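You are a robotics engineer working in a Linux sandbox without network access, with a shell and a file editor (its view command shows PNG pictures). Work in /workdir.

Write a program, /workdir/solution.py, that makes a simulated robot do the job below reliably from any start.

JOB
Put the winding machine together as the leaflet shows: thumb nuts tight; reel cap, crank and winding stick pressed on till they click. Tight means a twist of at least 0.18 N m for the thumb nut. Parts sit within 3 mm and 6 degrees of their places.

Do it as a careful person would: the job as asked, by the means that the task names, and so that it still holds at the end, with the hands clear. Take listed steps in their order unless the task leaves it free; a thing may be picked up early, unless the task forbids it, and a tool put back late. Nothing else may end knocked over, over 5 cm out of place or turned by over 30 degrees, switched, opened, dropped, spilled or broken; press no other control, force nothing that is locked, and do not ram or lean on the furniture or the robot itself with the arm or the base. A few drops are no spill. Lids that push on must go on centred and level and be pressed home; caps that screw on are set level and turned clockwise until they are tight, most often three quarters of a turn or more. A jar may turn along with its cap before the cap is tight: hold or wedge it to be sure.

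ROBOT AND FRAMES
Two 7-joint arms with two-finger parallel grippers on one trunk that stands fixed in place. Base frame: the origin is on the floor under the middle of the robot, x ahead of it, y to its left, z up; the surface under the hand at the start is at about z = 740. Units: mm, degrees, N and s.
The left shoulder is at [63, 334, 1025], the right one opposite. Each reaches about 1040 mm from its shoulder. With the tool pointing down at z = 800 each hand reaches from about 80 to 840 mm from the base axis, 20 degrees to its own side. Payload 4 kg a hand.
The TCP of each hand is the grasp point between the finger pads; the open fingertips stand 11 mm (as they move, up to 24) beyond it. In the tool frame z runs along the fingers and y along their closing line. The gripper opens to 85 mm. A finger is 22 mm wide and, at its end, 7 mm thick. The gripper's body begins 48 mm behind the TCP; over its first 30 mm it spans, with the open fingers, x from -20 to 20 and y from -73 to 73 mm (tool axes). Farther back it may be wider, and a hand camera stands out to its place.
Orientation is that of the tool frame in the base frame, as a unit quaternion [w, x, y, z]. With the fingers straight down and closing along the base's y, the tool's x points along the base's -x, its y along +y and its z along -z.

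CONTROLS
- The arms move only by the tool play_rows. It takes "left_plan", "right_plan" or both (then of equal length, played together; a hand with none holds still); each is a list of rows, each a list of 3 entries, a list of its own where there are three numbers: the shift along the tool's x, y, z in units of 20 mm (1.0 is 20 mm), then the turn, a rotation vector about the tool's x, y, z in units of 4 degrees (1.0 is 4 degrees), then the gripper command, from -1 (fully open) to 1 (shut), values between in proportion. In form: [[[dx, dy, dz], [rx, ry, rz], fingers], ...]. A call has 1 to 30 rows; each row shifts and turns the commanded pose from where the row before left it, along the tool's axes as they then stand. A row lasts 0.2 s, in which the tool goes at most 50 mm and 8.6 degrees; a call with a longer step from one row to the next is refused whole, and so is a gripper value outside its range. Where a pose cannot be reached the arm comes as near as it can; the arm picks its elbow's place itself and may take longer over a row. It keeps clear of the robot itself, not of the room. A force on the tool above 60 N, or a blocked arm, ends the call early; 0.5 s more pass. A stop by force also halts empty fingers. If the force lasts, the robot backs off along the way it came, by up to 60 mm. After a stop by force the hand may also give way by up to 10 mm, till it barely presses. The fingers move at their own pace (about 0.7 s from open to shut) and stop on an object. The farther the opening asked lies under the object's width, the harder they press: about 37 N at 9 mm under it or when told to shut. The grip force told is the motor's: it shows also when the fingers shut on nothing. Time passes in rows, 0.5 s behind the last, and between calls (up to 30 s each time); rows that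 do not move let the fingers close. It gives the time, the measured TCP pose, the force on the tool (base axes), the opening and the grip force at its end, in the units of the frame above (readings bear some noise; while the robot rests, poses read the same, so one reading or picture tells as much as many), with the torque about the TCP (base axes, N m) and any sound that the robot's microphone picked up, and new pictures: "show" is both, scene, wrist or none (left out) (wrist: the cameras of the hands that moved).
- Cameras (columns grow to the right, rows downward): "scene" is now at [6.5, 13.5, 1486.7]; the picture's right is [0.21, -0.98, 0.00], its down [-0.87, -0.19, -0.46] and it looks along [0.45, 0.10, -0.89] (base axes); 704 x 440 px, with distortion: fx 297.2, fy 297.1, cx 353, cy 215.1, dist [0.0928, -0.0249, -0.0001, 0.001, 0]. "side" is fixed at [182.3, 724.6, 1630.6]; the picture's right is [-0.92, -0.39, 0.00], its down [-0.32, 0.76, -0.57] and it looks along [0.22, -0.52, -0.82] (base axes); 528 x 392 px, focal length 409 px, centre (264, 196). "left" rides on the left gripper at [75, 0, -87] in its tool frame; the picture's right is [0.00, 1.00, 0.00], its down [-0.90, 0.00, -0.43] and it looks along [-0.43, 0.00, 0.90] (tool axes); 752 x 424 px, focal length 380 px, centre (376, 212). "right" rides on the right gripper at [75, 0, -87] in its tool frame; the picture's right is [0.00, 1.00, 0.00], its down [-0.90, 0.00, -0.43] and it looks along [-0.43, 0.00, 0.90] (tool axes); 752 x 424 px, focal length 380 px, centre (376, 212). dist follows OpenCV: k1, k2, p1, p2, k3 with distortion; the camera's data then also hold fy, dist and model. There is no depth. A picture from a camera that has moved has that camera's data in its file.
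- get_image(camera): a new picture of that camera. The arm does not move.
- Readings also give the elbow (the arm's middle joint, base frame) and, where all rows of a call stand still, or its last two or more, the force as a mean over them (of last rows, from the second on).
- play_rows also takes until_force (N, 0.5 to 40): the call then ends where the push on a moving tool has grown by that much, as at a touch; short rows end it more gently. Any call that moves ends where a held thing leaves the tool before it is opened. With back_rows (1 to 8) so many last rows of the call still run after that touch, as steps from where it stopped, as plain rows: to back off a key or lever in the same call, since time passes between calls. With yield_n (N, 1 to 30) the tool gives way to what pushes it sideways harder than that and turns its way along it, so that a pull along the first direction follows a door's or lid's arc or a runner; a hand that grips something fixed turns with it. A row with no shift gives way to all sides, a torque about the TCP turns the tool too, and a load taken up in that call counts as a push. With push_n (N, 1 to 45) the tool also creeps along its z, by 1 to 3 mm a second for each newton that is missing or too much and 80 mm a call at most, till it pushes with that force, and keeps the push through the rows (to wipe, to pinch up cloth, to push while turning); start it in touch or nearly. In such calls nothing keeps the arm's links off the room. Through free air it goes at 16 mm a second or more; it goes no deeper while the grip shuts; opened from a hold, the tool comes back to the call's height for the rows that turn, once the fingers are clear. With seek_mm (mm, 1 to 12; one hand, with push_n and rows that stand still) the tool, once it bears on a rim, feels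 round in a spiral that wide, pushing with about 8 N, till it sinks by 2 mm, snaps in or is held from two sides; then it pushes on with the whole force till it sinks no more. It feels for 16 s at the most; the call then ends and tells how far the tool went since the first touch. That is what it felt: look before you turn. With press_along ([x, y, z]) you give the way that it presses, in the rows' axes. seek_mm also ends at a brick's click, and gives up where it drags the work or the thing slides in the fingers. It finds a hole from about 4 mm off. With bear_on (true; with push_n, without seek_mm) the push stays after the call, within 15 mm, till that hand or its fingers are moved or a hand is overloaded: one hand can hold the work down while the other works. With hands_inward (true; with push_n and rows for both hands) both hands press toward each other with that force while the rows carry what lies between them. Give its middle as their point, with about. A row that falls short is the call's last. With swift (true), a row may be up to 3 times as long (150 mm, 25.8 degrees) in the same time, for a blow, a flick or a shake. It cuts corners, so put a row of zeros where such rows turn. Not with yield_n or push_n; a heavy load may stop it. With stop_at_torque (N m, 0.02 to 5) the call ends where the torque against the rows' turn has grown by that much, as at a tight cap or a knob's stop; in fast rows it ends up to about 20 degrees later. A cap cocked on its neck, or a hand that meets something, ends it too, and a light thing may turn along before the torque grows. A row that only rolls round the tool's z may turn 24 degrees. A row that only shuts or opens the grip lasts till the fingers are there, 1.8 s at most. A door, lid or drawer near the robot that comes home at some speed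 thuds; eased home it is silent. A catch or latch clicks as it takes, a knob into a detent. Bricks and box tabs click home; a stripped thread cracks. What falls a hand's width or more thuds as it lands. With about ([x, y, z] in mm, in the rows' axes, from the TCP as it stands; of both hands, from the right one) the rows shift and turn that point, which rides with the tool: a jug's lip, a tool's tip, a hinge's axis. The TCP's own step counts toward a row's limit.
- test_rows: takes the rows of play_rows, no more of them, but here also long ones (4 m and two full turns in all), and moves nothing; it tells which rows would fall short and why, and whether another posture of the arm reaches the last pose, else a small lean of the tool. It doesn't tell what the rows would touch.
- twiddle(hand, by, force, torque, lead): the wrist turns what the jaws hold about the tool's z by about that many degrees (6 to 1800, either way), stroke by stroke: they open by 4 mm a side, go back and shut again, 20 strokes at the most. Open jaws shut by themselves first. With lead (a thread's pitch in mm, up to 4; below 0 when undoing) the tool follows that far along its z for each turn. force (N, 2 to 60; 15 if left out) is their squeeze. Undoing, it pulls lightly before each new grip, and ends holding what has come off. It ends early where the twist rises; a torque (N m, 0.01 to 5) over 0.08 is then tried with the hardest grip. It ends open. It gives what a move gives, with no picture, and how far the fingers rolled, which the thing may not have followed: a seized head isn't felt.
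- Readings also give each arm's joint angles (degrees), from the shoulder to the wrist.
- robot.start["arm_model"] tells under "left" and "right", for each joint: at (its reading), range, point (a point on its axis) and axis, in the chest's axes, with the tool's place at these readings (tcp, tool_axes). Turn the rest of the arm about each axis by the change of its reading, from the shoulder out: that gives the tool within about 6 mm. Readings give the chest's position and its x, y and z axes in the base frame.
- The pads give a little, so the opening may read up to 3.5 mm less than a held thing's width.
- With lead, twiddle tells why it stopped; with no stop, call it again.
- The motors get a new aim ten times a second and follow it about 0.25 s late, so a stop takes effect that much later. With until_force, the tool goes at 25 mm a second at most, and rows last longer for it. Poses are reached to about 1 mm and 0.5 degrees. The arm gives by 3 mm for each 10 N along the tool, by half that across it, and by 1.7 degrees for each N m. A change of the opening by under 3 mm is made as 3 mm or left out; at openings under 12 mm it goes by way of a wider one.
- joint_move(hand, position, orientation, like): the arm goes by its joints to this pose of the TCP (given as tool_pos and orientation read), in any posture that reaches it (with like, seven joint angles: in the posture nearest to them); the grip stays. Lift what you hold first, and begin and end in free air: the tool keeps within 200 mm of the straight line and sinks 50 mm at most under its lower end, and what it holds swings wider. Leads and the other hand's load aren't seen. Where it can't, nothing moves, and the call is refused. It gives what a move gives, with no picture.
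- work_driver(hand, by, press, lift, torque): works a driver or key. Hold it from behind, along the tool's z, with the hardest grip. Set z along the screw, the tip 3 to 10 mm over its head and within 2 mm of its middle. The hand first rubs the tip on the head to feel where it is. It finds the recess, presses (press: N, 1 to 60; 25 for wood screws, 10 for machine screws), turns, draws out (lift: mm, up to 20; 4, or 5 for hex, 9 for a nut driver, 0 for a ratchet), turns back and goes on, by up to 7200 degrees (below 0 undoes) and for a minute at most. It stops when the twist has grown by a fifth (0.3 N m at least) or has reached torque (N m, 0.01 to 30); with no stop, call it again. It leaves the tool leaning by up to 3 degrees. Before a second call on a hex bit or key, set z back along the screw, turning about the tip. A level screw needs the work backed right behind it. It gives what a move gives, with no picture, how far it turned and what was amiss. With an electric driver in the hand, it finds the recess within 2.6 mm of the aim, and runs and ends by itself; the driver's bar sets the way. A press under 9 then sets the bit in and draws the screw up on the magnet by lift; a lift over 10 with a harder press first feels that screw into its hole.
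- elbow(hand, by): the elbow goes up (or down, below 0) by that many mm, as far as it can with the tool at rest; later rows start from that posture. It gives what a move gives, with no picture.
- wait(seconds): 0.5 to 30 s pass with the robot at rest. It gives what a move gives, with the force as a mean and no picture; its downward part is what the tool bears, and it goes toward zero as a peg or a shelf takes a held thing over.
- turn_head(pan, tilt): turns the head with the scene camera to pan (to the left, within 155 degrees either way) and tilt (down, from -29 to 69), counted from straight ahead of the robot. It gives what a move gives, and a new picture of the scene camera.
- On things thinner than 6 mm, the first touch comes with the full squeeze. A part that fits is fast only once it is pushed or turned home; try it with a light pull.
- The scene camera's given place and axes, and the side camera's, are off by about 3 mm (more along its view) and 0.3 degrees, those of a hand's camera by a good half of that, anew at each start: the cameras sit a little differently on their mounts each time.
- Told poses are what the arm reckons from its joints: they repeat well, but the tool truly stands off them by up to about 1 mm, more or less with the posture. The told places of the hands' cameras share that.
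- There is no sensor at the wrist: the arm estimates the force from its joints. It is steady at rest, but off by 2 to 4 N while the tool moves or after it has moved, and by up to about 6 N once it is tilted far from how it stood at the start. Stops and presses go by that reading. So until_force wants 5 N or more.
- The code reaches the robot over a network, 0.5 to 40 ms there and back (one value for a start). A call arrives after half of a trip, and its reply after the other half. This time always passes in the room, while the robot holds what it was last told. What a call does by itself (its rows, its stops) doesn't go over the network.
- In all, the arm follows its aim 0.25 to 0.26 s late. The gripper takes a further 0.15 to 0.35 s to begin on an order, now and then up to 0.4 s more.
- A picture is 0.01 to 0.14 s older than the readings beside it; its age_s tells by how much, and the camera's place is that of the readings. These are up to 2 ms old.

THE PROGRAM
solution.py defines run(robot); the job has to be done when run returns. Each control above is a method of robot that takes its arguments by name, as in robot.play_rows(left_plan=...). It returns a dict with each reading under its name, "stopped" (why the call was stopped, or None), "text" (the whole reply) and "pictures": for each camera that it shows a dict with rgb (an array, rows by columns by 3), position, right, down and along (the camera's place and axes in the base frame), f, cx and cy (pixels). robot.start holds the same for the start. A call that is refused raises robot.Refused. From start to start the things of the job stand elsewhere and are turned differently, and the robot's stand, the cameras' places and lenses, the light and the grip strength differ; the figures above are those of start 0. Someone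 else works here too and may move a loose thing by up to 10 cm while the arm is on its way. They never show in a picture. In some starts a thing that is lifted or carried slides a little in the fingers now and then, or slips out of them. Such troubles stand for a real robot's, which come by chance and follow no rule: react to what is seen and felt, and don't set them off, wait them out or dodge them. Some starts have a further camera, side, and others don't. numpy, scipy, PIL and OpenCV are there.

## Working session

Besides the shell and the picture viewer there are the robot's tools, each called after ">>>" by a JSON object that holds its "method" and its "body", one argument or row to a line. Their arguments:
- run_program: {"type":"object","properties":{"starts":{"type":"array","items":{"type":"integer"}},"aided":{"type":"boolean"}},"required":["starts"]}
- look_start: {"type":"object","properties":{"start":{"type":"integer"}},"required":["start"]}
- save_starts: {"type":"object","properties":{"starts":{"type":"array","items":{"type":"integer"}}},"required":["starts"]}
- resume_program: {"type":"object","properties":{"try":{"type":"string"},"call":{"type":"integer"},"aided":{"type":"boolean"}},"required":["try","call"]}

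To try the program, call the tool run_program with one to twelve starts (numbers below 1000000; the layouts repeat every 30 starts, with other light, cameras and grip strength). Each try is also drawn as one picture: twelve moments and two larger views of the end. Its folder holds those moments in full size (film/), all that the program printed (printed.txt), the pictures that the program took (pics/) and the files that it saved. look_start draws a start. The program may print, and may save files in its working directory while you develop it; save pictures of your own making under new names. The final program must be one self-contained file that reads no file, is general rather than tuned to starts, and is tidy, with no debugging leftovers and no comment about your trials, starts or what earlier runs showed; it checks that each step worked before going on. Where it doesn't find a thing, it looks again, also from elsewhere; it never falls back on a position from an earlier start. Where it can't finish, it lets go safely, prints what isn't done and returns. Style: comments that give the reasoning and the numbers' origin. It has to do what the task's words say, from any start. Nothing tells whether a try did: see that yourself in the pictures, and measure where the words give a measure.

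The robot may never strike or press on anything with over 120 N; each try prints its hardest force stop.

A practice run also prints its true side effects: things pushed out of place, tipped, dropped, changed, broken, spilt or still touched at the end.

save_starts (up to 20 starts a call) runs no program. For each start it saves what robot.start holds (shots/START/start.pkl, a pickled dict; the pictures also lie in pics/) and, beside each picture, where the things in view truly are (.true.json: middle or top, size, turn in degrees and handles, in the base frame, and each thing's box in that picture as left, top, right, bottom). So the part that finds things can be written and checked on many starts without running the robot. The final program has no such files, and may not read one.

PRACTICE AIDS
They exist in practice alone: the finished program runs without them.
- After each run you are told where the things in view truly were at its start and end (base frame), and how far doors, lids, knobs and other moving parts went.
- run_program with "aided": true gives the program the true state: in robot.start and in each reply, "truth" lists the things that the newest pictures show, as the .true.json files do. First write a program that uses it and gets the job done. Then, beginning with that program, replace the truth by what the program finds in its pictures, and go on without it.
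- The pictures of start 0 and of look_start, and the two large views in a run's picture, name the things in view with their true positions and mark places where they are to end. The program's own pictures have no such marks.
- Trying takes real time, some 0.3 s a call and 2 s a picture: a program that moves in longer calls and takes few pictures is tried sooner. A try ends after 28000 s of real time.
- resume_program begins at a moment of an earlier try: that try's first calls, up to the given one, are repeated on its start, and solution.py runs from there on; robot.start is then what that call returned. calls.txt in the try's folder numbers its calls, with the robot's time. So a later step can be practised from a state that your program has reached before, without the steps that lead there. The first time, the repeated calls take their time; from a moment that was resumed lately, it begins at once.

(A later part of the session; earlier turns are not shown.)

```bash
cd /workdir; cat src/g_arm.py src/h_plan.py
```

```text
# ---------------------------------------------------------------- the arms

DOWN = np.diag([-1.0, 1.0, -1.0])       # fingers down, camera on the robot's side
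# The hand camera in the tool's frame, from the robot's description.
HAND_CAMERA = Pose((75, 0, -87), np.column_stack([(0, 1, 0), unit(np.array([-0.9034, 0, -0.4288])),
                                                  unit(np.array([-0.4288, 0, 0.9034]))]))


def pointing_down(yaw):
    return turn(UP, yaw) @ DOWN


def upright(tool):
    """The tool's pose with its tilt taken out."""
    axis = np.cross(tool.R[:, 2], -UP)
    if np.linalg.norm(axis) < 1e-9:
        return tool
    return Pose(tool.t, turn(axis, angle_between(tool.R[:, 2], -UP)) @ tool.R)


def tip_reach(opening):
    """How far the fingertips stand beyond the TCP. The fingers swing on 57 mm
    links; this gives the stated 11 mm when open and 24 mm when shut."""
    return math.sqrt(57.15 ** 2 - (opening / 2 - 4.9) ** 2) - 32.7


def grip_command(opening):
    return float(np.clip(1 - opening / 42.5, -1, 1))


@lru_cache(None)
def hand_model(opening):
    """Boxes round the fingers, their links, the body and the wrist."""
    tip, inner = tip_reach(opening), opening / 2
    boxes = [Box((-20, -38 - inner * 0.83, -80), (20, 38 + inner * 0.83, -48)),
             Box((-46, -46, -320), (80, 46, -105)), Box((-38, -42, -105), (38, 42, -70))]
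    for side in (-1, 1):
        for half, y0, y1, z0, z1 in ((11, inner, inner + 7.5, tip - 40, tip),
                                     (8, inner + 7, inner + 14, tip - 40, tip - 14),
                                     (14, inner + 2, inner + 28, tip - 62, tip - 36),
                                     (20, 0.5 * inner + 6, inner + 24, -60, tip - 44)):
            ys = sorted((side * y0, side * y1))
            boxes.append(Box((-half, ys[0], z0), (half, ys[1], z1)))
    return Model(boxes, spacing=3.0)


@lru_cache(None)
def hand_points(*openings):
    """Points all over the hand and its camera at these openings, fingertips first."""
    models = [hand_model(opening) for opening in openings] + [Model([Box((40, -46, -130), (95, 46, -78))], spacing=4.0)]
    points = np.vstack([part for model in models for part in [model.skin] + [line[0] for line in model.creases]])
    points = points[points[:, 2] > -150]
    return points[np.argsort(-points[:, 2])]


class Trouble(Exception):
    """A move went wrong. where is the place to look over before trying again."""

    def __init__(self, what, where=None):
        super().__init__(what)
        self.where = where


class Arm:
    """One arm. Rows are relative, so the commanded pose is kept here as aim."""

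    def __init__(self, link, name):
        self.link, self.name = link, name
        self.side = 1 if name == 'left' else -1
        model = link.robot.start['arm_model'][name]
        points = np.array(model['point'])
        self.shoulder = np.array([*points[0, :2], points[1, 2]]) + link.reading['chest position']
        self.upper = np.linalg.norm(points[3] - points[1])
        self.fore = np.linalg.norm(points[5] - points[3])
        self.hand = np.linalg.norm(model['tcp'] - points[5])
        self.aim = self.pose
        self.asked = self.opening
        self.load = None
        self.parking = Pose((380, 380 * self.side, 1080), pointing_down(90 * self.side))
        # Found by looking: how its camera sits, what that shows for grey, and where it sees the plate.
        self.mount_error, self.grey, self.plate = Pose(), (0, 0, 0), None

    def read(self, what):
        return self.link.reading[f'{self.name}_{what}']

    @property
    def pose(self):
        w, x, y, z = self.read('orientation')
        return Pose(self.read('tool_pos'), Rotation.from_quat([x, y, z, w]).as_matrix())

    @property
    def opening(self):
        return self.read('grip_width')

    @property
    def force(self):
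        return np.array(self.read('ft_force'))

    def load_height(self, goal):
        """How far the held part is above a pose."""
        return (self.pose @ self.load.pose).t[2] - goal.t[2]

    def joints_for(self, pose):
        """Joint angles for a pose with the elbow straight up, or None."""
        to_wrist = pose.t - self.hand * pose.R[:, 2] - self.shoulder
        span = np.linalg.norm(to_wrist)
        cosine = (span ** 2 - self.upper ** 2 - self.fore ** 2) / (2 * self.upper * self.fore)
        if abs(cosine) > 1:
            return None
        elbow, azimuth = math.acos(cosine), heading(to_wrist)
        lift = math.acos(to_wrist[2] / span) - math.atan2(self.fore * math.sin(elbow),
                                                          self.upper + self.fore * cosine)
        forearm = turn(UP, azimuth) @ turn((0, 1, 0), math.degrees(lift + elbow))
        w = forearm.T @ pose.R
        roll, spin = math.atan2(w[1, 2], w[0, 2]), math.atan2(-w[2, 1], w[2, 0])
        return np.degrees([-self.side * math.radians(azimuth), lift, 0, elbow,
                           self.side * roll, math.acos(np.clip(w[2, 2], -1, 1)), self.side * spin])

    def slack(self, pose):
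        """Degrees to spare at the joint nearest to its end or to a singular
        posture; below zero the pose is out of reach."""
        q = self.joints_for(pose)
        if q is None:
            return -90.0
        return min(q[3] - 5, 145 - q[3], 115 - q[5], q[5] - 12, 120 - abs(q[4]), 168 - abs(q[6]), 120 - abs(q[0]))

    def within_reach(self, pose):
        """The pose, drawn in toward easy reach till the arm can take it."""
        away = (pose.t - self.shoulder) * [1, 1, 0]
        inward = unit(away) * np.sign(450 - np.linalg.norm(away))
        return next((p for p in (pose.shifted(d * inward) for d in range(0, 300, 2)) if self.slack(p) > 2), pose)

    def path(self, start, goal, step, degrees=8.0):
        """Poses on the straight way to goal. The wrist rolls the way round
        that its last joint allows."""
        cross = np.cross(start.R[:, 2], goal.R[:, 2])
        tilt = angle_between(start.R[:, 2], goal.R[:, 2])
        axis = cross if np.linalg.norm(cross) > 1e-9 else UP
        roll = heading((start.R.T @ turn(axis, -tilt) @ goal.R)[:, 0])
        q0, q1 = self.joints_for(start), self.joints_for(goal)
        if q0 is not None and q1 is not None:
            roll += 360 * round((self.side * (q1[6] - q0[6]) - roll) / 360)
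        n = max(1, math.ceil(np.linalg.norm(goal.t - start.t) / step), math.ceil(math.hypot(tilt, roll) / degrees))
        return [Pose(start.t + s * (goal.t - start.t), turn(axis, s * tilt) @ start.R @ turn(UP, s * roll))
                for s in np.arange(1, n + 1) / n]

    def play(self, poses, **options):
        """Follows the poses, one a row. Returns why it stopped early, or None."""
        for first in range(0, len(poses), 30):
            rows, at = [], self.aim
            for pose in poses[first:first + 30]:
                step = at.inverse() @ pose
                rows.append([(step.t / 20).round(6).tolist(), (np.degrees(rotvec(step.R)) / 4).round(6).tolist(),
                             grip_command(self.asked)])
                at = pose
            stopped = self.link.call('play_rows', **{f'{self.name}_plan': rows}, **options)['stopped']
            astray = np.linalg.norm(self.pose.t - at.t) > 15
            self.aim = self.pose if stopped or astray or 'push_n' in options else at
            if stopped or (astray and 'push_n' not in options):
                return stopped or 'the arm fell short'
        return None

    def move(self, *goals, step=40.0, **options):
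        """Goes straight from goal to goal, resting a row at each so that no corner is cut."""
        poses, at = [], self.aim
        for goal in goals:
            if np.linalg.norm(goal.t - at.t) > 0.01 or not np.allclose(goal.R, at.R, atol=1e-4):
                poses += self.path(at, goal, step) + [goal]
            at = goal
        return self.play(poses + [at], **options)

    def settle(self, goal):
        """Goes to a pose close by and takes out the arm's lag, of up to 2 mm.
        Part of that is friction, which the next move releases, hence the 0.7."""
        stopped = self.move(goal, step=15)
        for _ in range(2):
            error = np.concatenate([goal.t - self.pose.t, rotvec(goal.R @ self.pose.R.T)])
            if stopped or np.linalg.norm(error[:3]) + 100 * np.linalg.norm(error[3:]) < 0.6:
                break
            stopped = self.move(self.aim.twisted(0.7 * error, self.aim.t))
        return stopped

    def roll(self, degrees, **options):
        """Turns about the tool's axis; clockwise from above if positive."""
        n = max(1, math.ceil(abs(degrees) / 23))
        return self.play([self.aim @ level(0, 0, 0, degrees * k / n) for k in range(1, n + 1)], **options)

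    def roll_room(self, direction):
        """Degrees that the last joint, good for 165 either way, can still roll in a direction (1 or -1)."""
        return 165 - direction * self.side * self.read('joint angles')[6]

    def set_opening(self, opening):
        self.asked = opening
        self.play([self.aim] * 2)

    def take_posture(self, pose):
        """Goes to pose by the joints, elbow up, whatever the posture was."""
        x, y, z, w = Rotation.from_matrix(pose.R).as_quat()
        self.link.call('joint_move', hand=self.name, position=pose.t.tolist(), orientation=[w, x, y, z],
                       like=self.joints_for(pose).tolist())
        self.aim = pose

    def look(self):
        picture = self.link.call('get_image', camera=self.name)['pictures'][self.name]
        view = View(picture, self.mount_error, self.grey)
        view.tool = view.told @ HAND_CAMERA.inverse()       # finer than the rounded quaternion
        view.blockers.append((hand_model(round(self.opening)), view.tool))
        return view


class Link:
    """The robot and its newest readings."""

    def __init__(self, robot):
        self.robot, self.reading = robot, dict(robot.start)

    def call(self, control, **arguments):
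        reply = getattr(self.robot, control)(**arguments)
        self.reading.update(reply)
        CALLS[0] += 1  # DEV
        if any(k not in self.robot.start for k in reply): log('   keys', control, {k: str(v)[:80] for k, v in reply.items() if k not in self.robot.start and 'allow' not in k}) if any(k not in self.robot.start and 'allow' not in k for k in reply) else None  # DEV
        return reply



# ---------------------------------------------------------------- planning a move

def top_of(thing):
    return max(thing.pose(solid.vertices())[:, 2].max() for solid in thing.model.solids)


class Ground:
    """Height maps of all that stands on the table, in 1 mm cells, with things
    widened by 0 to 4 mm. The hand comes and goes vertically, so it is clear
    on its whole way if it ends above them."""

    CORNER, SIZE = np.array([0, -900]), np.array([1100, 1800])

    def __init__(self, things):
        heights = np.full(self.SIZE[::-1], TABLE, np.float32)
        solids = [thing.pose(solid.vertices()) for thing in things for solid in thing.model.solids]
        for corners in sorted(solids, key=lambda corners: corners[:, 2].max()):
            hull = cv2.convexHull(np.round((corners[:, :2] - self.CORNER) * 16).astype(np.int32))
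            cv2.fillConvexPoly(heights, hull, float(corners[:, 2].max()), shift=4)
        self.maps = [cv2.dilate(heights, cv2.getStructuringElement(cv2.MORPH_ELLIPSE, (k, k))) for k in (1, 3, 5, 7, 9)]

    def heights(self, points, widened=0):
        i, j = np.clip(np.round(points[:, :2] - self.CORNER).astype(int), 0, self.SIZE - 1).T
        return self.maps[widened][j, i]

    def room(self, pose, points):
        """Roughly the millimetres to spare beside the points: 0 to 5. They must pass 1.2 mm over things."""
        for some in (points[:150], points):
            placed = pose(some)
            if (placed[:, 2] < self.heights(placed) + 1.2).any():
                return 0
        return 1 + sum(bool((placed[:, 2] > self.heights(placed, k) + 1.2).all()) for k in (1, 2, 3, 4))


# Where a part may be gripped: a frame in which the fingers close along y, the
# width there, and from where to where along that frame's z it is so wide.
OWN = Pose()
GRIPS = {'spindle wheel': [(OWN, 12, 18, 46)], 'drive wheel': [(OWN, 12, 18, 46)], 'idler wheel': [(OWN, 38, 3, 13)],
         'sleeve': [(OWN, 18, 4, 20)], 'bridge bar': [(OWN, 28, 0, 8)], 'thumb nut': [(OWN, 25.5, 5, 13)],
         'disc': [(OWN, 26, 2, 7)], 'spring': [(OWN, 13, 3, 16)], 'roller': [(OWN, 20, 2, 24)],
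         'reel': [(OWN, 50, 2, 26)], 'cap': [(OWN, 18, 4, 13)], 'stick': [(OWN, 28, 3, 12)],
         'crank': [(OWN, 19, 2, 13),
                   (level(36, 0, 0, 90), 14, 17, 34),                                       # by its knob
                   (Pose((0, 0, 6.75), np.roll(np.eye(3), 1, 0)), 13.5, -8, 8)]}            # by its hub's faces
GAPE = 10.0     # mm by which the fingers come and go wider than the part


class Hold:
    """A way to hold a part: the TCP's pose in the part's frame, and how good a grip that is."""

    def __init__(self, kind, hand, width, merit):
        self.kind, self.hand, self.width, self.merit = kind, hand, width, merit
        self.points = hand_points(width + 2, width + GAPE)

    @cached_property
    def fits(self):
        """Whether the pads alone touch the part."""
        return not MODELS[self.kind].contains(self.hand(self.points), 0.7).any()


@lru_cache(None)
def holds(kind, lean):
    """The holds in which the hand leans by so many degrees from a grip's axis,
    in families of one orientation, the best of each first."""
    families = []
    for frame, width, low, high in GRIPS[kind] if lean else GRIPS[kind][:1]:
        line, tip = np.outer(np.arange(low, high + 0.1, 0.5), UP), tip_reach(width)
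        for flip in (0, 180) if lean or kind not in ROUND else (0,):
            R, family = turn((0, 1, 0), lean) @ pointing_down(flip), []
            # A nut must be held in the middle to be turned.
            for across in (0,) if kind == 'thumb nut' and not lean else (0, -3, 3, -6, 6):
                for depth in range(-9, 22):
                    hand = Pose(((low + high) // 2 + 0.5) * UP - R @ (across, 0, tip - depth), R)
                    x, _, z = hand.local(line).T
                    contact = 0.5 * ((np.abs(x) < 10) & (z < tip - 0.4) & (z > tip - 34)).sum()     # on the pads
                    if contact >= 3.5:
                        merit = 1.5 * math.log(contact) - 0.15 * abs(across) - 0.01 * depth
                        family.append(Hold(kind, frame @ hand, width, merit))
            families.append(sorted(family, key=lambda hold: -hold.merit))
    return families


class Load(Thing):
    """A part in a hand. Its pose is in the tool's frame."""

    def __init__(self, kind, pose, hold):
        super().__init__(kind, pose)
        self.hold = hold

    def find_in(self, view):
        """The part may have slid down or swung about the line of closing."""
        free = freedom(0.7, 0.1, 0.7, 0.2, 1, 0 if self.kind in ROUND else 1, axes=view.tool.R)
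        tries = [fit(self.model, (view.tool @ self.pose).shifted(-slide * UP), [view], free) for slide in (0, 2, 4, 7)]
        supports = [edge_support(self.model, pose, [view])[0] for pose in tries]
        best = int(np.argmax(np.array(supports) - [0, 0.05, 0.07, 0.09]))
        log('   slides', np.round(supports, 2), (view.tool.local(tries[best].t) - self.pose.t).round(1))  # DEV
        if supports[best] > 0.4:
            self.pose = view.tool.inverse() @ tries[best]


def alike(kind, pose, step):
    """The poses in which a part looks just the same."""
    poses = [pose]
    if kind in REVERSIBLE:
        poses.append(pose @ Pose(MODELS[kind].hi[2] * UP, turn((0, 1, 0), 180)))
    if kind in ROUND:       # lying, one of them has its x straight up
        return [p @ level(0, 0, 0, heading(p.R[2]) * (abs(p.R[2, 2]) < 0.999) + yaw)
                for p in poses for yaw in range(0, 360, step)]
    return poses


# An arm, with a hold, takes a thing from the pose start to the pose goal.
Move = namedtuple('Move', 'arm thing hold start goal worth')


def reachable(arm, poses, hand, least_slack):
    """Those of a part's poses at which the arm can hold it so, there and
    above, each with its ease, the easiest first. Beyond 60 degrees of tilt the
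    hand's body comes too close to the table."""
    rated = []
    for pose in poses:
        tool = pose @ hand
        tilt = angle_between(tool.R[:, 2], -UP)
        if tilt < 60 and (slack := min(arm.slack(tool), arm.slack(tool.shifted(35 * UP)))) > least_slack:
            twist = abs(wrap(heading(tool.R[:, 1]) - 90 - 90 * arm.side))
            rated.append((math.log(min(slack, 25)) - twist / 300 - tilt / 100, pose))
    return sorted(rated, key=lambda pair: -pair[0])


def roomiest(ground, hold, rated):
    """The best of the rated poses for a hold, as (room, ease, pose)."""
    best = (0, -np.inf, None)
    for ease, pose in rated:
        if 5 + ease <= best[0] + best[1]:
            break
        room = ground.room(pose @ hold.hand, hold.points)
        if room and room + ease > best[0] + best[1]:
            best = (room, ease, pose)
    return best


def best_move(arm, ground, thing, goals, leans, least_room, least_slack):
    """The best way for an arm to bring a thing to one of the goals, or None."""
    starts, best = alike(thing.kind, thing.pose, 5), None
    for family in (family for lean in leans for family in holds(thing.kind, lean)):
        picks = reachable(arm, starts, family[0].hand, least_slack)
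        puts = reachable(arm, goals, family[0].hand, least_slack) if picks else []
        for hold in family if puts else ():
            if best and hold.merit + 5 + picks[0][0] + puts[0][0] <= best.worth:
                break
            pick_room, pick_ease, start = roomiest(ground, hold, picks)
            if pick_room >= least_room and hold.fits:
                put_room, put_ease, goal = roomiest(ground, hold, puts)
                worth = hold.merit + min(pick_room, put_room) + pick_ease + put_ease
                if put_room >= least_room and (not best or worth > best.worth):
                    best = Move(arm, thing, hold, start, goal, worth)
    return best
```

```bash
cd /workdir; cat src/i_bench.py src/j_job.py src/k_dev.py; cat build.sh
```

```text
# ---------------------------------------------------------------- the table

class GiveUp(Exception):
    """The job cannot be finished."""


class Bench:
    """What has been found on the table, and the arms' ways over it."""

    def __init__(self, link):
        self.link, self.arms = link, [Arm(link, 'left'), Arm(link, 'right')]
        self.trays, self.fixtures, self.loose = [], [], []
        self.mounted = []       # (kind, pose in the plate's frame)
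        self.unseen = []        # what the fingers have met where nothing was known to be

    def machine(self, arm):
        return [Thing('plate', arm.plate, PLATE)] + [Thing(kind, arm.plate @ pose) for kind, pose in self.mounted]

    def ground(self, arm, without=None):
        things = self.machine(arm) + self.fixtures + self.loose + self.unseen + [Thing('leaflet', arm.plate, LEAFLET)]
        return Ground([thing for thing in things + [Thing('felt', tray, FELT) for tray in self.trays]
                       if thing is not without])

    def floor(self, plan):
        """Heights of the table, the trays and the plate at these places."""
        heights = np.full(plan.shape[:-1], TABLE)
        for pose, half in [(tray, (128, 143)) for tray in self.trays] + [(self.arms[0].plate, PLATE.hi[:2])]:
            heights[(np.abs((plan - pose.t[:2]) @ pose.R[:2, :2]) < half).all(-1)] = pose.t[2]
        return heights

    def nearest_arms(self, point):
        return sorted(self.arms, key=lambda arm: np.linalg.norm(point - arm.shoulder))

    def travel(self, arm, goal):
        """Up, across with the hand upright and 10 mm over everything, and down
        to goal. The other arm makes way first."""
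        for other in self.arms:
            if other is not arm and np.linalg.norm(other.aim.t - other.parking.t) > 20:
                self.travel(other, other.parking)
        # The tallest loose part is the stick, and it may have been moved to anywhere.
        ceiling = 10 + max([TABLE + TRAY_FLOOR + MODELS['stick'].hi[2]]
                           + [TABLE + PLATE_THICKNESS + pose.t[2] + MODELS[kind].hi[2] for kind, pose in self.mounted])
        points = hand_points(round(arm.opening), round(max(arm.asked, arm.opening)))
        if arm.load:
            points = np.vstack([points, arm.load.pose(arm.load.model.skin)])
        way = [arm.aim, upright(arm.aim), upright(goal), goal]
        swept = [pose for a, b in zip(way, way[1:]) for pose in arm.path(a, b, np.inf)] + way[:1]
        height = ceiling - min((points @ pose.R[2]).min() for pose in swept)
        way = [arm.within_reach(Pose([*pose.t[:2], max(height, pose.t[2])], pose.R)) for pose in way]
        if stopped := arm.move(*way, goal):
            log('travel stopped', stopped, arm.pose.t.round(), goal.t.round())  # DEV
            raise Trouble(f'the {arm.name} arm was stopped on its way ({stopped})', arm.pose.t)

    def overviews(self, arm, place):
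        """Pictures in which to seek something large: the head's first one, then new ones from elsewhere."""
        yield View(self.link.robot.start['pictures']['scene'])
        for yaw in (0, 90):
            self.travel(arm, arm.within_reach(Pose([*place[:2], 1080], pointing_down(yaw * arm.side))))
            yield arm.look()
        self.travel(arm, arm.parking)
        yield View(self.link.call('turn_head', pan=heading(place), tilt=55)['pictures']['scene'])

    def find_plate(self, arm):
        """Finds the plate, which lies crosswise ahead, and calibrates the arm's camera on it."""
        ahead = np.array([560, 0, TABLE + PLATE_THICKNESS])
        for overview in self.overviews(arm, ahead):
            rough, _ = find_patch(overview, greenness, (280, 130), ahead, 350, range(-120, -59, 3))
            views = []
            for yaw in (200, 110, 20):
                R = pointing_down(yaw * arm.side)
                self.travel(arm, arm.within_reach(Pose(rough.t + 115 * UP + 10 * R[:, 0], R)))
                views.append(arm.look())
            mount_error, plate, support = calibrate(views, rough)
            log('plate', arm.name, mount_error.t.round(1), plate.t.round(1), round(heading(plate.R[:, 0]), 2), round(support, 2))  # DEV
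            if support > 0.6:
                arm.mount_error, arm.plate = mount_error, plate
                return
        raise GiveUp('the base plate was not found')

    def find_tray(self, arm):
        """Finds the tray on the arm's side of the plate. Gives a sweep of it and of the table beside it."""
        beside = arm.plate((-310 * arm.side, -10, TRAY_FLOOR - PLATE_THICKNESS))
        for overview in self.overviews(arm, beside):
            rough, _ = find_patch(overview, greyness, (240, 266), beside, 90, range(-114, -65, 2))
            area = rough @ level(-30 * arm.side, 0, 0)
            views = self.photograph(arm, area)
            tray = locate(FELT, rough, views)
            log('tray', arm.name, tray.t.round(1), round(edge_support(FELT, tray, views)[0], 2))  # DEV
            if edge_support(FELT, tray, views)[0] > 0.4:
                felt = tray([(x, y, 0) for x in range(-110, 111, 11) for y in range(-120, 121, 12)])
                colours = np.vstack([sample(view.rgb, view.project(felt)[None])[0][view.sees(felt)] for view in views])
                arm.grey = np.median(log_colour(colours), 0)
                for view in views:
                    view.grey = arm.grey
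                self.trays.append(tray)
                self.fixtures.append(Thing('tray', tray, RIM))
                return self.sweep(arm, area, views)
        raise GiveUp(f'the {arm.name} tray was not found')

    def photograph(self, arm, area):
        """Five overlapping pictures along the x of an area, from the robot's middle outward."""
        views, arm.asked = [], 85
        for outward in range(-130, 191, 80):
            R = pointing_down(heading(area.R[:, 0]) + 90 + 90 * arm.side)
            self.travel(arm, arm.within_reach(Pose(area((-arm.side * outward, 0, 150)), R)))
            views.append(arm.look())
        return views

    def sweep(self, arm, area, views):
        """What at least two of those pictures show."""
        for view in views:
            view.blockers += [(thing.model, thing.pose) for thing in self.machine(arm)[1:]]
        corners = area([(-arm.side * outward, y, 0) for outward in (-180, 240) for y in (-170, 200)])
        return Sweep(views, corners.min(0), corners.max(0), self.floor)

    def take_stock(self, arm, sweeps):
        """Seeks in the sweeps the parts that are unaccounted for."""
        missing = KIT - Counter([thing.kind for thing in self.loose] + [kind for kind, _ in self.mounted])
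        for thing in recognise(sweeps, missing, self.machine(arm) + self.fixtures + self.loose):
            self.loose.append(self.grounded(thing))
            log('found', thing.kind, thing.middle.round(), round(thing.tilt), round(thing.score, 2), quiet=len(missing) > 8)  # DEV
            on_trestles = thing.kind == 'bridge bar' and thing.pose.t[2] > TABLE + TRAY_FLOOR + 9
            if on_trestles and all(other.kind != 'trestle' for other in self.fixtures):
                self.fixtures += [Thing('trestle', thing.pose @ level(x, 0, -TRESTLE.hi[2]), TRESTLE) for x in (-40, 40)]

    def grounded(self, thing):
        """Sets a part that is seen standing at about floor height exactly on the floor, which is known better."""
        gap = thing.pose.t[2] - self.floor(thing.pose.t[None, :2])[0]
        if thing.tilt < 4 and abs(gap) < 2:
            thing.pose = thing.pose.shifted(-gap * UP)
        return thing

    def get_bearings(self):
        sweeps = []
        for arm in self.arms:       # elbows up, from whatever posture they were left in
            arm.take_posture(arm.parking)
        for arm in self.arms:
            self.find_plate(arm)
            sweeps.append(self.find_tray(arm))
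        self.take_stock(self.arms[0], sweeps)

    def survey(self, place):
        """Looks the table over round a place, forgets what is no longer there and seeks what is missing."""
        arm = self.nearest_arms(place)[0]
        u, v, _ = arm.plate.local(place)
        area = arm.plate @ level(u, np.clip(v, -90, 30), 0)     # clear of the leaflet, and over the table
        sweep = self.sweep(arm, area, self.photograph(arm, area))
        self.loose = [thing for thing in self.loose if sum(view.sees(thing.middle[None])[0] for view in sweep.views) < 3
                      or self.grounded(thing.measure(sweep.views)).score > 0.45]
        self.take_stock(arm, [sweep])

    def find(self, kind):
        """The loose parts of a kind. If none is known, the table is searched, then searched from other places."""
        plate = self.arms[0].plate
        places = [plate((u, v, 0)) for v, us in ((-40, (-320, 0, 320)), (30, (-160, 160, -480, 480)), (-90, (-250, 0, 250)))
                  for u in us]
        while not (things := [thing for thing in self.loose if thing.kind == kind]):
            if not places:
                raise GiveUp(f'no {kind} was found')
            self.survey(places.pop(0))
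        return things

    def resting_places(self, ground, kind, standing):
        """Free poses in which to set a part down for a while, standing or lying:
        on the table before the plate, where both arms reach, or in a tray."""
        spots = [self.arms[0].plate((u, v, -PLATE_THICKNESS)) for u in (0, -60, 60) for v in (-115, -145)]
        spots += [tray((x, y, 0)) for tray in self.trays for x in (-60, 0, 60) for y in (-70, 0)]
        if not standing:
            stances = [plan.stance for plan in ways_to_rest(kind) if 20 < angle_between(plan.stance.R[:, 2], UP) < 160]
            poses = [level(*spot, yaw) @ stance for spot in spots for yaw in range(0, 360, 30) for stance in stances]
        elif kind == 'crank':
            # It tips over on a flat floor, so its arm is laid on a tray's rim, which is 1 mm too high for it.
            poses = [tray @ level(0, 0, 0, yaw) @ Pose((inside - 33, along, 0.2), turn((0, 1, 0), -1.4))
                     for tray in self.trays for yaw, inside in ((0, 125), (90, 140), (180, 125), (270, 140))
                     for along in range(-90, 91, 30)]
        else:
            poses = [level(*spot, yaw) for spot in spots for yaw in range(0, 360, 30)]
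        return [pose for pose in poses if ground.room(pose.shifted(2.5 * UP), MODELS[kind].skin) == 5]


# ---------------------------------------------------------------- the job

def on_pin(kind, pin, height):
    return f'{kind} on the {pin} pin', kind, level(*PINS[pin][:2], height)


# The leaflet's steps, with each part's seat in the plate's frame. The heights
# add up from the washers (3 mm) and the parts' own sizes.
STEPS = [on_pin('spindle wheel', 'spindle', 3), on_pin('idler wheel', 'idler', 3), on_pin('drive wheel', 'drive', 3),
         on_pin('sleeve', 'left stud', 0), on_pin('sleeve', 'right stud', 0),
         ('bridge bar over the studs', 'bridge bar', level(36, 30, 20)),
         on_pin('thumb nut', 'left stud', 28), on_pin('thumb nut', 'right stud', 28),
         on_pin('disc', 'tension', 0), on_pin('disc', 'tension', 8), on_pin('spring', 'tension', 16),
         on_pin('thumb nut', 'tension', 32), on_pin('roller', 'roller', 0), on_pin('reel', 'reel', 0),
         on_pin('cap', 'reel', 26), on_pin('crank', 'drive', 36), on_pin('stick', 'spindle', 34)]
PRESSED = ('cap', 'crank', 'stick')
PITCH, THREAD = 1.25, 7.5       # mm: a nut is set on six turns above its seat
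TWIST = 0.27                    # N m: half as much again as the job asks
TOUCH = 8                       # N: well over the error of the force reading
LEANS = [0] + [sign * lean for lean in (15, 35, 55, 75, 90, 105, 125, 145) for sign in (1, -1)]


class Job:
    def __init__(self, robot):
        self.link = Link(robot)
        self.bench = Bench(self.link)

    def first_move(self, ground, thing, seat, moves, room, slack):
        """The first of so many moves that bring a part to its seat, or None. The
        moves before the last set it down: to hand it on to the other arm, to
        stand it up, or to lay it so that it can be stood up."""
        for arm in self.bench.nearest_arms(thing.middle):
            if moves == 1:
                goals = alike(thing.kind, arm.plate @ seat, 5) if thing.standing else []
            else:
                goals = self.bench.resting_places(ground, thing.kind, moves == 2)
            for _ in range(8):
                move = best_move(arm, ground, thing, goals, (0,) if moves == 1 else LEANS, room, slack)
                if not move:
                    break
                # Later moves need wider margins, as a part never ends quite where it is put.
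                if moves == 1 or self.first_move(ground, Thing(thing.kind, move.goal), seat, moves - 1, 4, 8):
                    return move
                goals = [goal for goal in goals if np.linalg.norm(goal.t - move.goal.t) > 80
                         or not (thing.kind in ROUND and moves == 2 or np.allclose(goal.R, move.goal.R, atol=0.1))]
        return None

    def next_move(self, kind, seat):
        """The next move toward filling a seat, and whether it is the last. Room
        to spare comes first, few moves second."""
        things = sorted(self.bench.find(kind), key=lambda thing: -thing.score)
        grounds = [self.bench.ground(self.bench.nearest_arms(thing.middle)[0], thing) for thing in things]
        for room in (3, 1):
            for moves in (1, 2, 3, 4):
                for thing, ground in zip(things, grounds):
                    if move := self.first_move(ground, thing, seat, moves, room, 3):
                        return move, moves == 1
        raise Trouble(f'there is no room to take hold of the {kind}', things[0].middle)

    def take(self, move):
        """Looks at the part from straight above and from where the hand will go down, then grips it."""
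        bench, arm, thing, hold = self.bench, move.arm, move.thing, move.hold
        hand, before = move.start @ hold.hand, thing.pose
        lift = (top_of(thing) + 10 - hand(hold.points)[:, 2].min()) * UP
        arm.asked = hold.width + GAPE
        R = upright(hand).R
        bench.travel(arm, arm.within_reach(Pose(thing.middle + 115 * UP - 55 * R[:, 0], R)))
        views = [arm.look()]
        bench.travel(arm, hand.shifted(lift))
        views.append(arm.look())
        for view in views:
            view.blockers += [(other.model, other.pose) for other in bench.loose + bench.machine(arm)[1:]
                              if other is not thing and np.linalg.norm(other.middle - thing.middle) < 120]
        bench.grounded(thing.measure(views, 3, (8, 5, 3, 2, 1.5)))
        change = thing.pose @ before.inverse()
        start = change @ move.start
        log(' see', thing.score.round(2) if thing.score else 0, [round(edge_support(thing.model, thing.pose, [v])[0], 2) for v in views], (start.t - move.start.t).round(1), np.degrees(rotvec(change.R)).round(1))  # DEV
        if thing.score < 0.4 or edge_support(thing.model, thing.pose, views[1:])[0] < 0.4:
            bench.loose.remove(thing)
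            raise Trouble(f'the {thing.kind} is not where it was seen', thing.middle)
        if np.linalg.norm((start @ hold.hand).t - hand.t) > 3 or np.linalg.norm(rotvec(change.R)) > math.radians(6):
            raise Trouble(f'the {thing.kind} lies a little otherwise than it was seen')

        hand = start @ hold.hand
        arm.settle(hand.shifted(lift))
        stopped = arm.move(arm.aim.shifted(-lift), step=4, until_force=TOUCH)
        if stopped and arm.pose.t[2] > hand.t[2] + 1.5:
            log(' blocked', (arm.pose.t - hand.t).round(1), arm.force)  # DEV
            bench.unseen += [Thing('unseen', arm.pose @ Pose((0, side * (arm.asked / 2 + 4), tip_reach(arm.asked))), TOUCHED)
                             for side in (-1, 1)]
            arm.move(hand.shifted(lift), step=15)
            raise Trouble(f'the fingers met something on their way to the {thing.kind}', thing.middle)
        if np.linalg.norm(arm.pose.t - hand.t) > 0.8:
            arm.settle(hand)
        held = arm.pose.inverse() @ start
        held.t[1] = hold.hand.inverse().t[1]        # the fingers centre it
        arm.set_opening(0)
        log(' grip', arm.opening, arm.force, (held.t - hold.hand.inverse().t).round(1))  # DEV
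        bench.loose.remove(thing)
        if not hold.width - 4 < arm.opening < hold.width + 2:
            self.let_go(arm, hold.width, lift[2])
            raise Trouble(f'the fingers did not close properly on the {thing.kind}', thing.middle)
        arm.load = Load(thing.kind, held, hold)
        self.probe(arm, arm.look(), 'gripped')  # DEV
        arm.move(arm.aim.shifted(lift), step=10)
        self.check_grip(arm)

    def check_grip(self, arm):
        if arm.opening < arm.load.hold.width - 5:
            kind, arm.load = arm.load.kind, None
            log(' LOST', arm.pose.t.round(), short(self.link))  # DEV
            raise Trouble(f'the {kind} slipped out of the fingers', arm.pose.t)

    def let_go(self, arm, width, rise):
        arm.set_opening(width + GAPE)
        arm.load = None
        arm.move(arm.aim.shifted(rise * UP), step=15)

    def hover(self, arm, goal):
        """Carries the part to 6 mm over whatever lies under its goal, and finds
        how it now sits in the fingers. Gives its height over goal and the picture."""
        load = arm.load
        skin = goal(load.model.skin)
        height = 6 + max(0, (self.bench.ground(arm).heights(skin, 2) - skin[:, 2]).max())
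        self.bench.travel(arm, (goal @ load.pose.inverse()).shifted(height * UP))
        self.check_grip(arm)
        view = arm.look()
        self.probe(arm, view, 'hover')  # DEV
        load.find_in(view)
        view.blockers.append((load.model, view.tool @ load.pose))
        return height, view

    def lower(self, arm, goal, height):
        """Lowers the part from that height to goal, till it bears on something."""
        arm.settle((goal @ arm.load.pose.inverse()).shifted(height * UP))
        arm.move(arm.aim.shifted(-(height + 2.5) * UP), step=2.5, until_force=TOUCH)
        log(' down', goal.local((arm.pose @ arm.load.pose).t).round(1), arm.force, short(self.link))  # DEV
        self.check_grip(arm)

    def set_down(self, arm, goal):
        load = arm.load
        self.lower(arm, goal, self.hover(arm, goal)[0])
        thing = Thing(load.kind, goal)
        self.let_go(arm, load.hold.width, top_of(thing) + 10 - arm.pose(load.hold.points)[:, 2].min())
        self.bench.loose.append(thing)

    def mount(self, arm, goal):
        """Puts the held part on its pin and makes it fast there."""
        bench, load = self.bench, arm.load
        seat = arm.plate.inverse() @ goal
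        for attempt in range(2):
            height, view = self.hover(arm, goal)
            # The arm's error changes with its posture, so the plate is measured again from here.
            view.blockers += [(thing.model, thing.pose) for thing in bench.machine(arm)[1:]]
            plate = fit(PLATE, arm.plate, [view], freedom(1, 1, 0.2, 0, 0, 0.3), (3, 2, 1.5))
            log(' plate', ((plate @ seat).t - goal.t).round(1), round(edge_support(PLATE, plate, [view])[0], 2))  # DEV
            goal = plate @ seat
            self.lower(arm, goal, height)
            expected = THREAD if load.kind == 'thumb nut' else 6 if load.kind in PRESSED else 0
            if arm.load_height(goal) > expected + 2.5:
                arm.play([arm.aim] * 3, push_n=10, seek_mm=3)
                log(' seek', goal.local((arm.pose @ load.pose).t).round(1), arm.force, short(self.link))  # DEV
                self.check_grip(arm)
            if arm.load_height(goal) < expected + 2.5:
                break
            arm.move(arm.aim.shifted((height - arm.load_height(goal)) * UP), step=10)
        else:
            raise Trouble(f'the {load.kind} did not go on')
        if load.kind == 'thumb nut':
            self.tighten(arm, goal)
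        elif load.kind in PRESSED:
            self.press(arm, goal)
        thing = Thing(load.kind, goal)
        self.let_go(arm, load.hold.width, max(height, load.model.hi[2]) + 10 + goal.t[2] - arm.pose(load.hold.points)[:, 2].min())
        view = arm.look()
        view.blockers += [(other.model, other.pose) for other in bench.machine(arm)[1:]]
        seen = fit(load.model, goal, [view], freedom(0.4, 0.4, 3, 0, 0, 0 if load.kind in ROUND else 3), (6, 4, 2, 1.5))
        log(' seen', goal.local(seen.t).round(1), round(edge_support(load.model, seen, [view])[0], 2), round(colour_support(load.model, seen, [view]), 2))  # DEV
        bench.mounted.append((load.kind, seat))

    def tighten(self, arm, seat):
        """Spins the nut down in long strokes with a light grip, then has the wrist feel for the twist."""
        load = arm.load
        hand = holds(load.kind, 0)[0][0].hand
        height = arm.load_height(seat)
        for stroke in range(9):
            arm.set_opening(load.hold.width + GAPE)
            if height < 1.6:
                break
            arm.roll(-arm.roll_room(-1))
            arm.settle(Pose((seat @ hand).t + height * UP, upright(arm.aim).R))
            arm.set_opening(load.hold.width - 3)
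            f0, g0 = arm.force, arm.read('finger_force')  # DEV
            stopped = arm.roll(min(arm.roll_room(1), (height - 0.8) / PITCH * 360), push_n=5, stop_at_torque=0.2)
            height = arm.pose.t[2] - (seat @ hand).t[2]
            log('  stroke', (arm.pose.t - (seat @ hand).t).round(1), g0, f0, arm.force, arm.read('torque'), stopped and stopped[:90], self.link.reading['t'])  # DEV
            if stopped:
                arm.set_opening(load.hold.width + GAPE)
                break
        arm.roll(-arm.roll_room(-1) + 60)
        arm.settle(Pose((seat @ hand).t + height * UP, upright(arm.aim).R))
        for _ in range(4):
            stopped = self.link.call('twiddle', hand=arm.name, by=900, force=15, torque=TWIST, lead=PITCH)['stopped']
            arm.aim = arm.pose
            log('  twiddle', (arm.pose.t - (seat @ hand).t).round(1), arm.opening, short(self.link), self.link.reading['t'])  # DEV
            if stopped:
                break

    def press(self, arm, seat):
        for force in (20, 45):
            reply_text = arm.play([arm.aim] * 8, push_n=force), self.link.reading['text']
            log('  press', force, seat.local((arm.pose @ arm.load.pose).t).round(1), arm.force, short(self.link))  # DEV
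            if 'click' in reply_text[1]:
                return

    def put_aside(self, arm):
        """Frees the hand by setting its part down, in the way that it is held."""
        load, ground = arm.load, self.bench.ground(arm)
        places = [pose for standing in (True, False) for pose in self.bench.resting_places(ground, load.kind, standing)]
        _, _, goal = roomiest(ground, load.hold, reachable(arm, places, load.hold.hand, 8))
        if goal is None:
            raise GiveUp(f'there is no room to set the {load.kind} down')
        self.set_down(arm, goal)

    def do_step(self, kind, seat):
        self.bench.unseen, doubtful = [], []
        for _ in range(10):
            try:
                for arm in self.bench.arms:
                    if arm.load:
                        self.check_grip(arm)
                        self.put_aside(arm)
                if doubtful:
                    self.bench.survey(doubtful[-1])
                    doubtful = []
                move, direct = self.next_move(kind, seat)
                log('>', kind, move.arm.name, 'direct' if direct else 'prepare', 'worth', round(move.worth, 1), 'tilt', round(move.thing.tilt), 'hand', move.hold.hand.t.round(1), round(angle_between(move.hold.hand.R[:, 2], -UP)), 't', self.link.reading['t'])  # DEV
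                self.take(move)
                if direct:
                    return self.mount(move.arm, move.goal)
                self.set_down(move.arm, move.goal)
            except Trouble as trouble:
                print(f'Trying again: {trouble}.')
                if trouble.where is not None:
                    doubtful.append(trouble.where)
        raise GiveUp(f'the {kind} could not be fitted')

    def probe(self, arm, view, when):  # DEV
        load = arm.load  # DEV
        q = fit(load.model, view.tool @ load.pose, [view], freedom(1, 0.2, 1, 0.3, 1.5, 0 if load.kind in ROUND else 1, axes=view.tool.R))  # DEV
        d = view.tool.inverse() @ q  # DEV
        log('  ' + when, arm.opening, (d.t - load.pose.t).round(1), np.degrees(rotvec(d.R @ load.pose.R.T)).round(1), round(edge_support(load.model, q, [view])[0], 2))  # DEV


def run(robot):
    job, done = Job(robot), 0
    try:
        job.bench.get_bearings()
        for _, kind, seat in STEPS:
            job.do_step(kind, seat)
            done += 1
    except (GiveUp, Trouble, robot.Refused) as reason:
        print(f'Stopped: {reason}. Not done: ' + '; '.join(name for name, _, _ in STEPS[done:]) + '.')
    for arm in job.bench.arms[::-1]:
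        job.bench.travel(arm, arm.parking)
    log('END', done, job.link.reading['t'])  # DEV
import time  # DEV
LOG = []  # DEV
def log(*a, quiet=False):  # DEV
    line = ' '.join(str(x) for x in a).replace('np.float64', '')  # DEV
    with open('log.txt', 'a') as f: f.write(f'{CALLS[0]:4d} {line}\n')  # DEV
    if a[0] in ('END',): print(line, 'wall', round(time.time() - T0))  # DEV
T0 = time.time(); CALLS = [0]  # DEV
def short(L):  # DEV
    t = L.reading['text']  # DEV
    return ' | '.join(l[:110] for l in t.split('\n') if not l.startswith(('left_', 'right_', 't:', 'chest', 'head', 'truth', 'left joints', 'right joints')))[:300]  # DEV
#!/bin/bash
# usage: build.sh [extra dev file ...]
cd /workdir; cat src/[a-z]_*.py "$@" > solution.py; python3 -m py_compile solution.py
```

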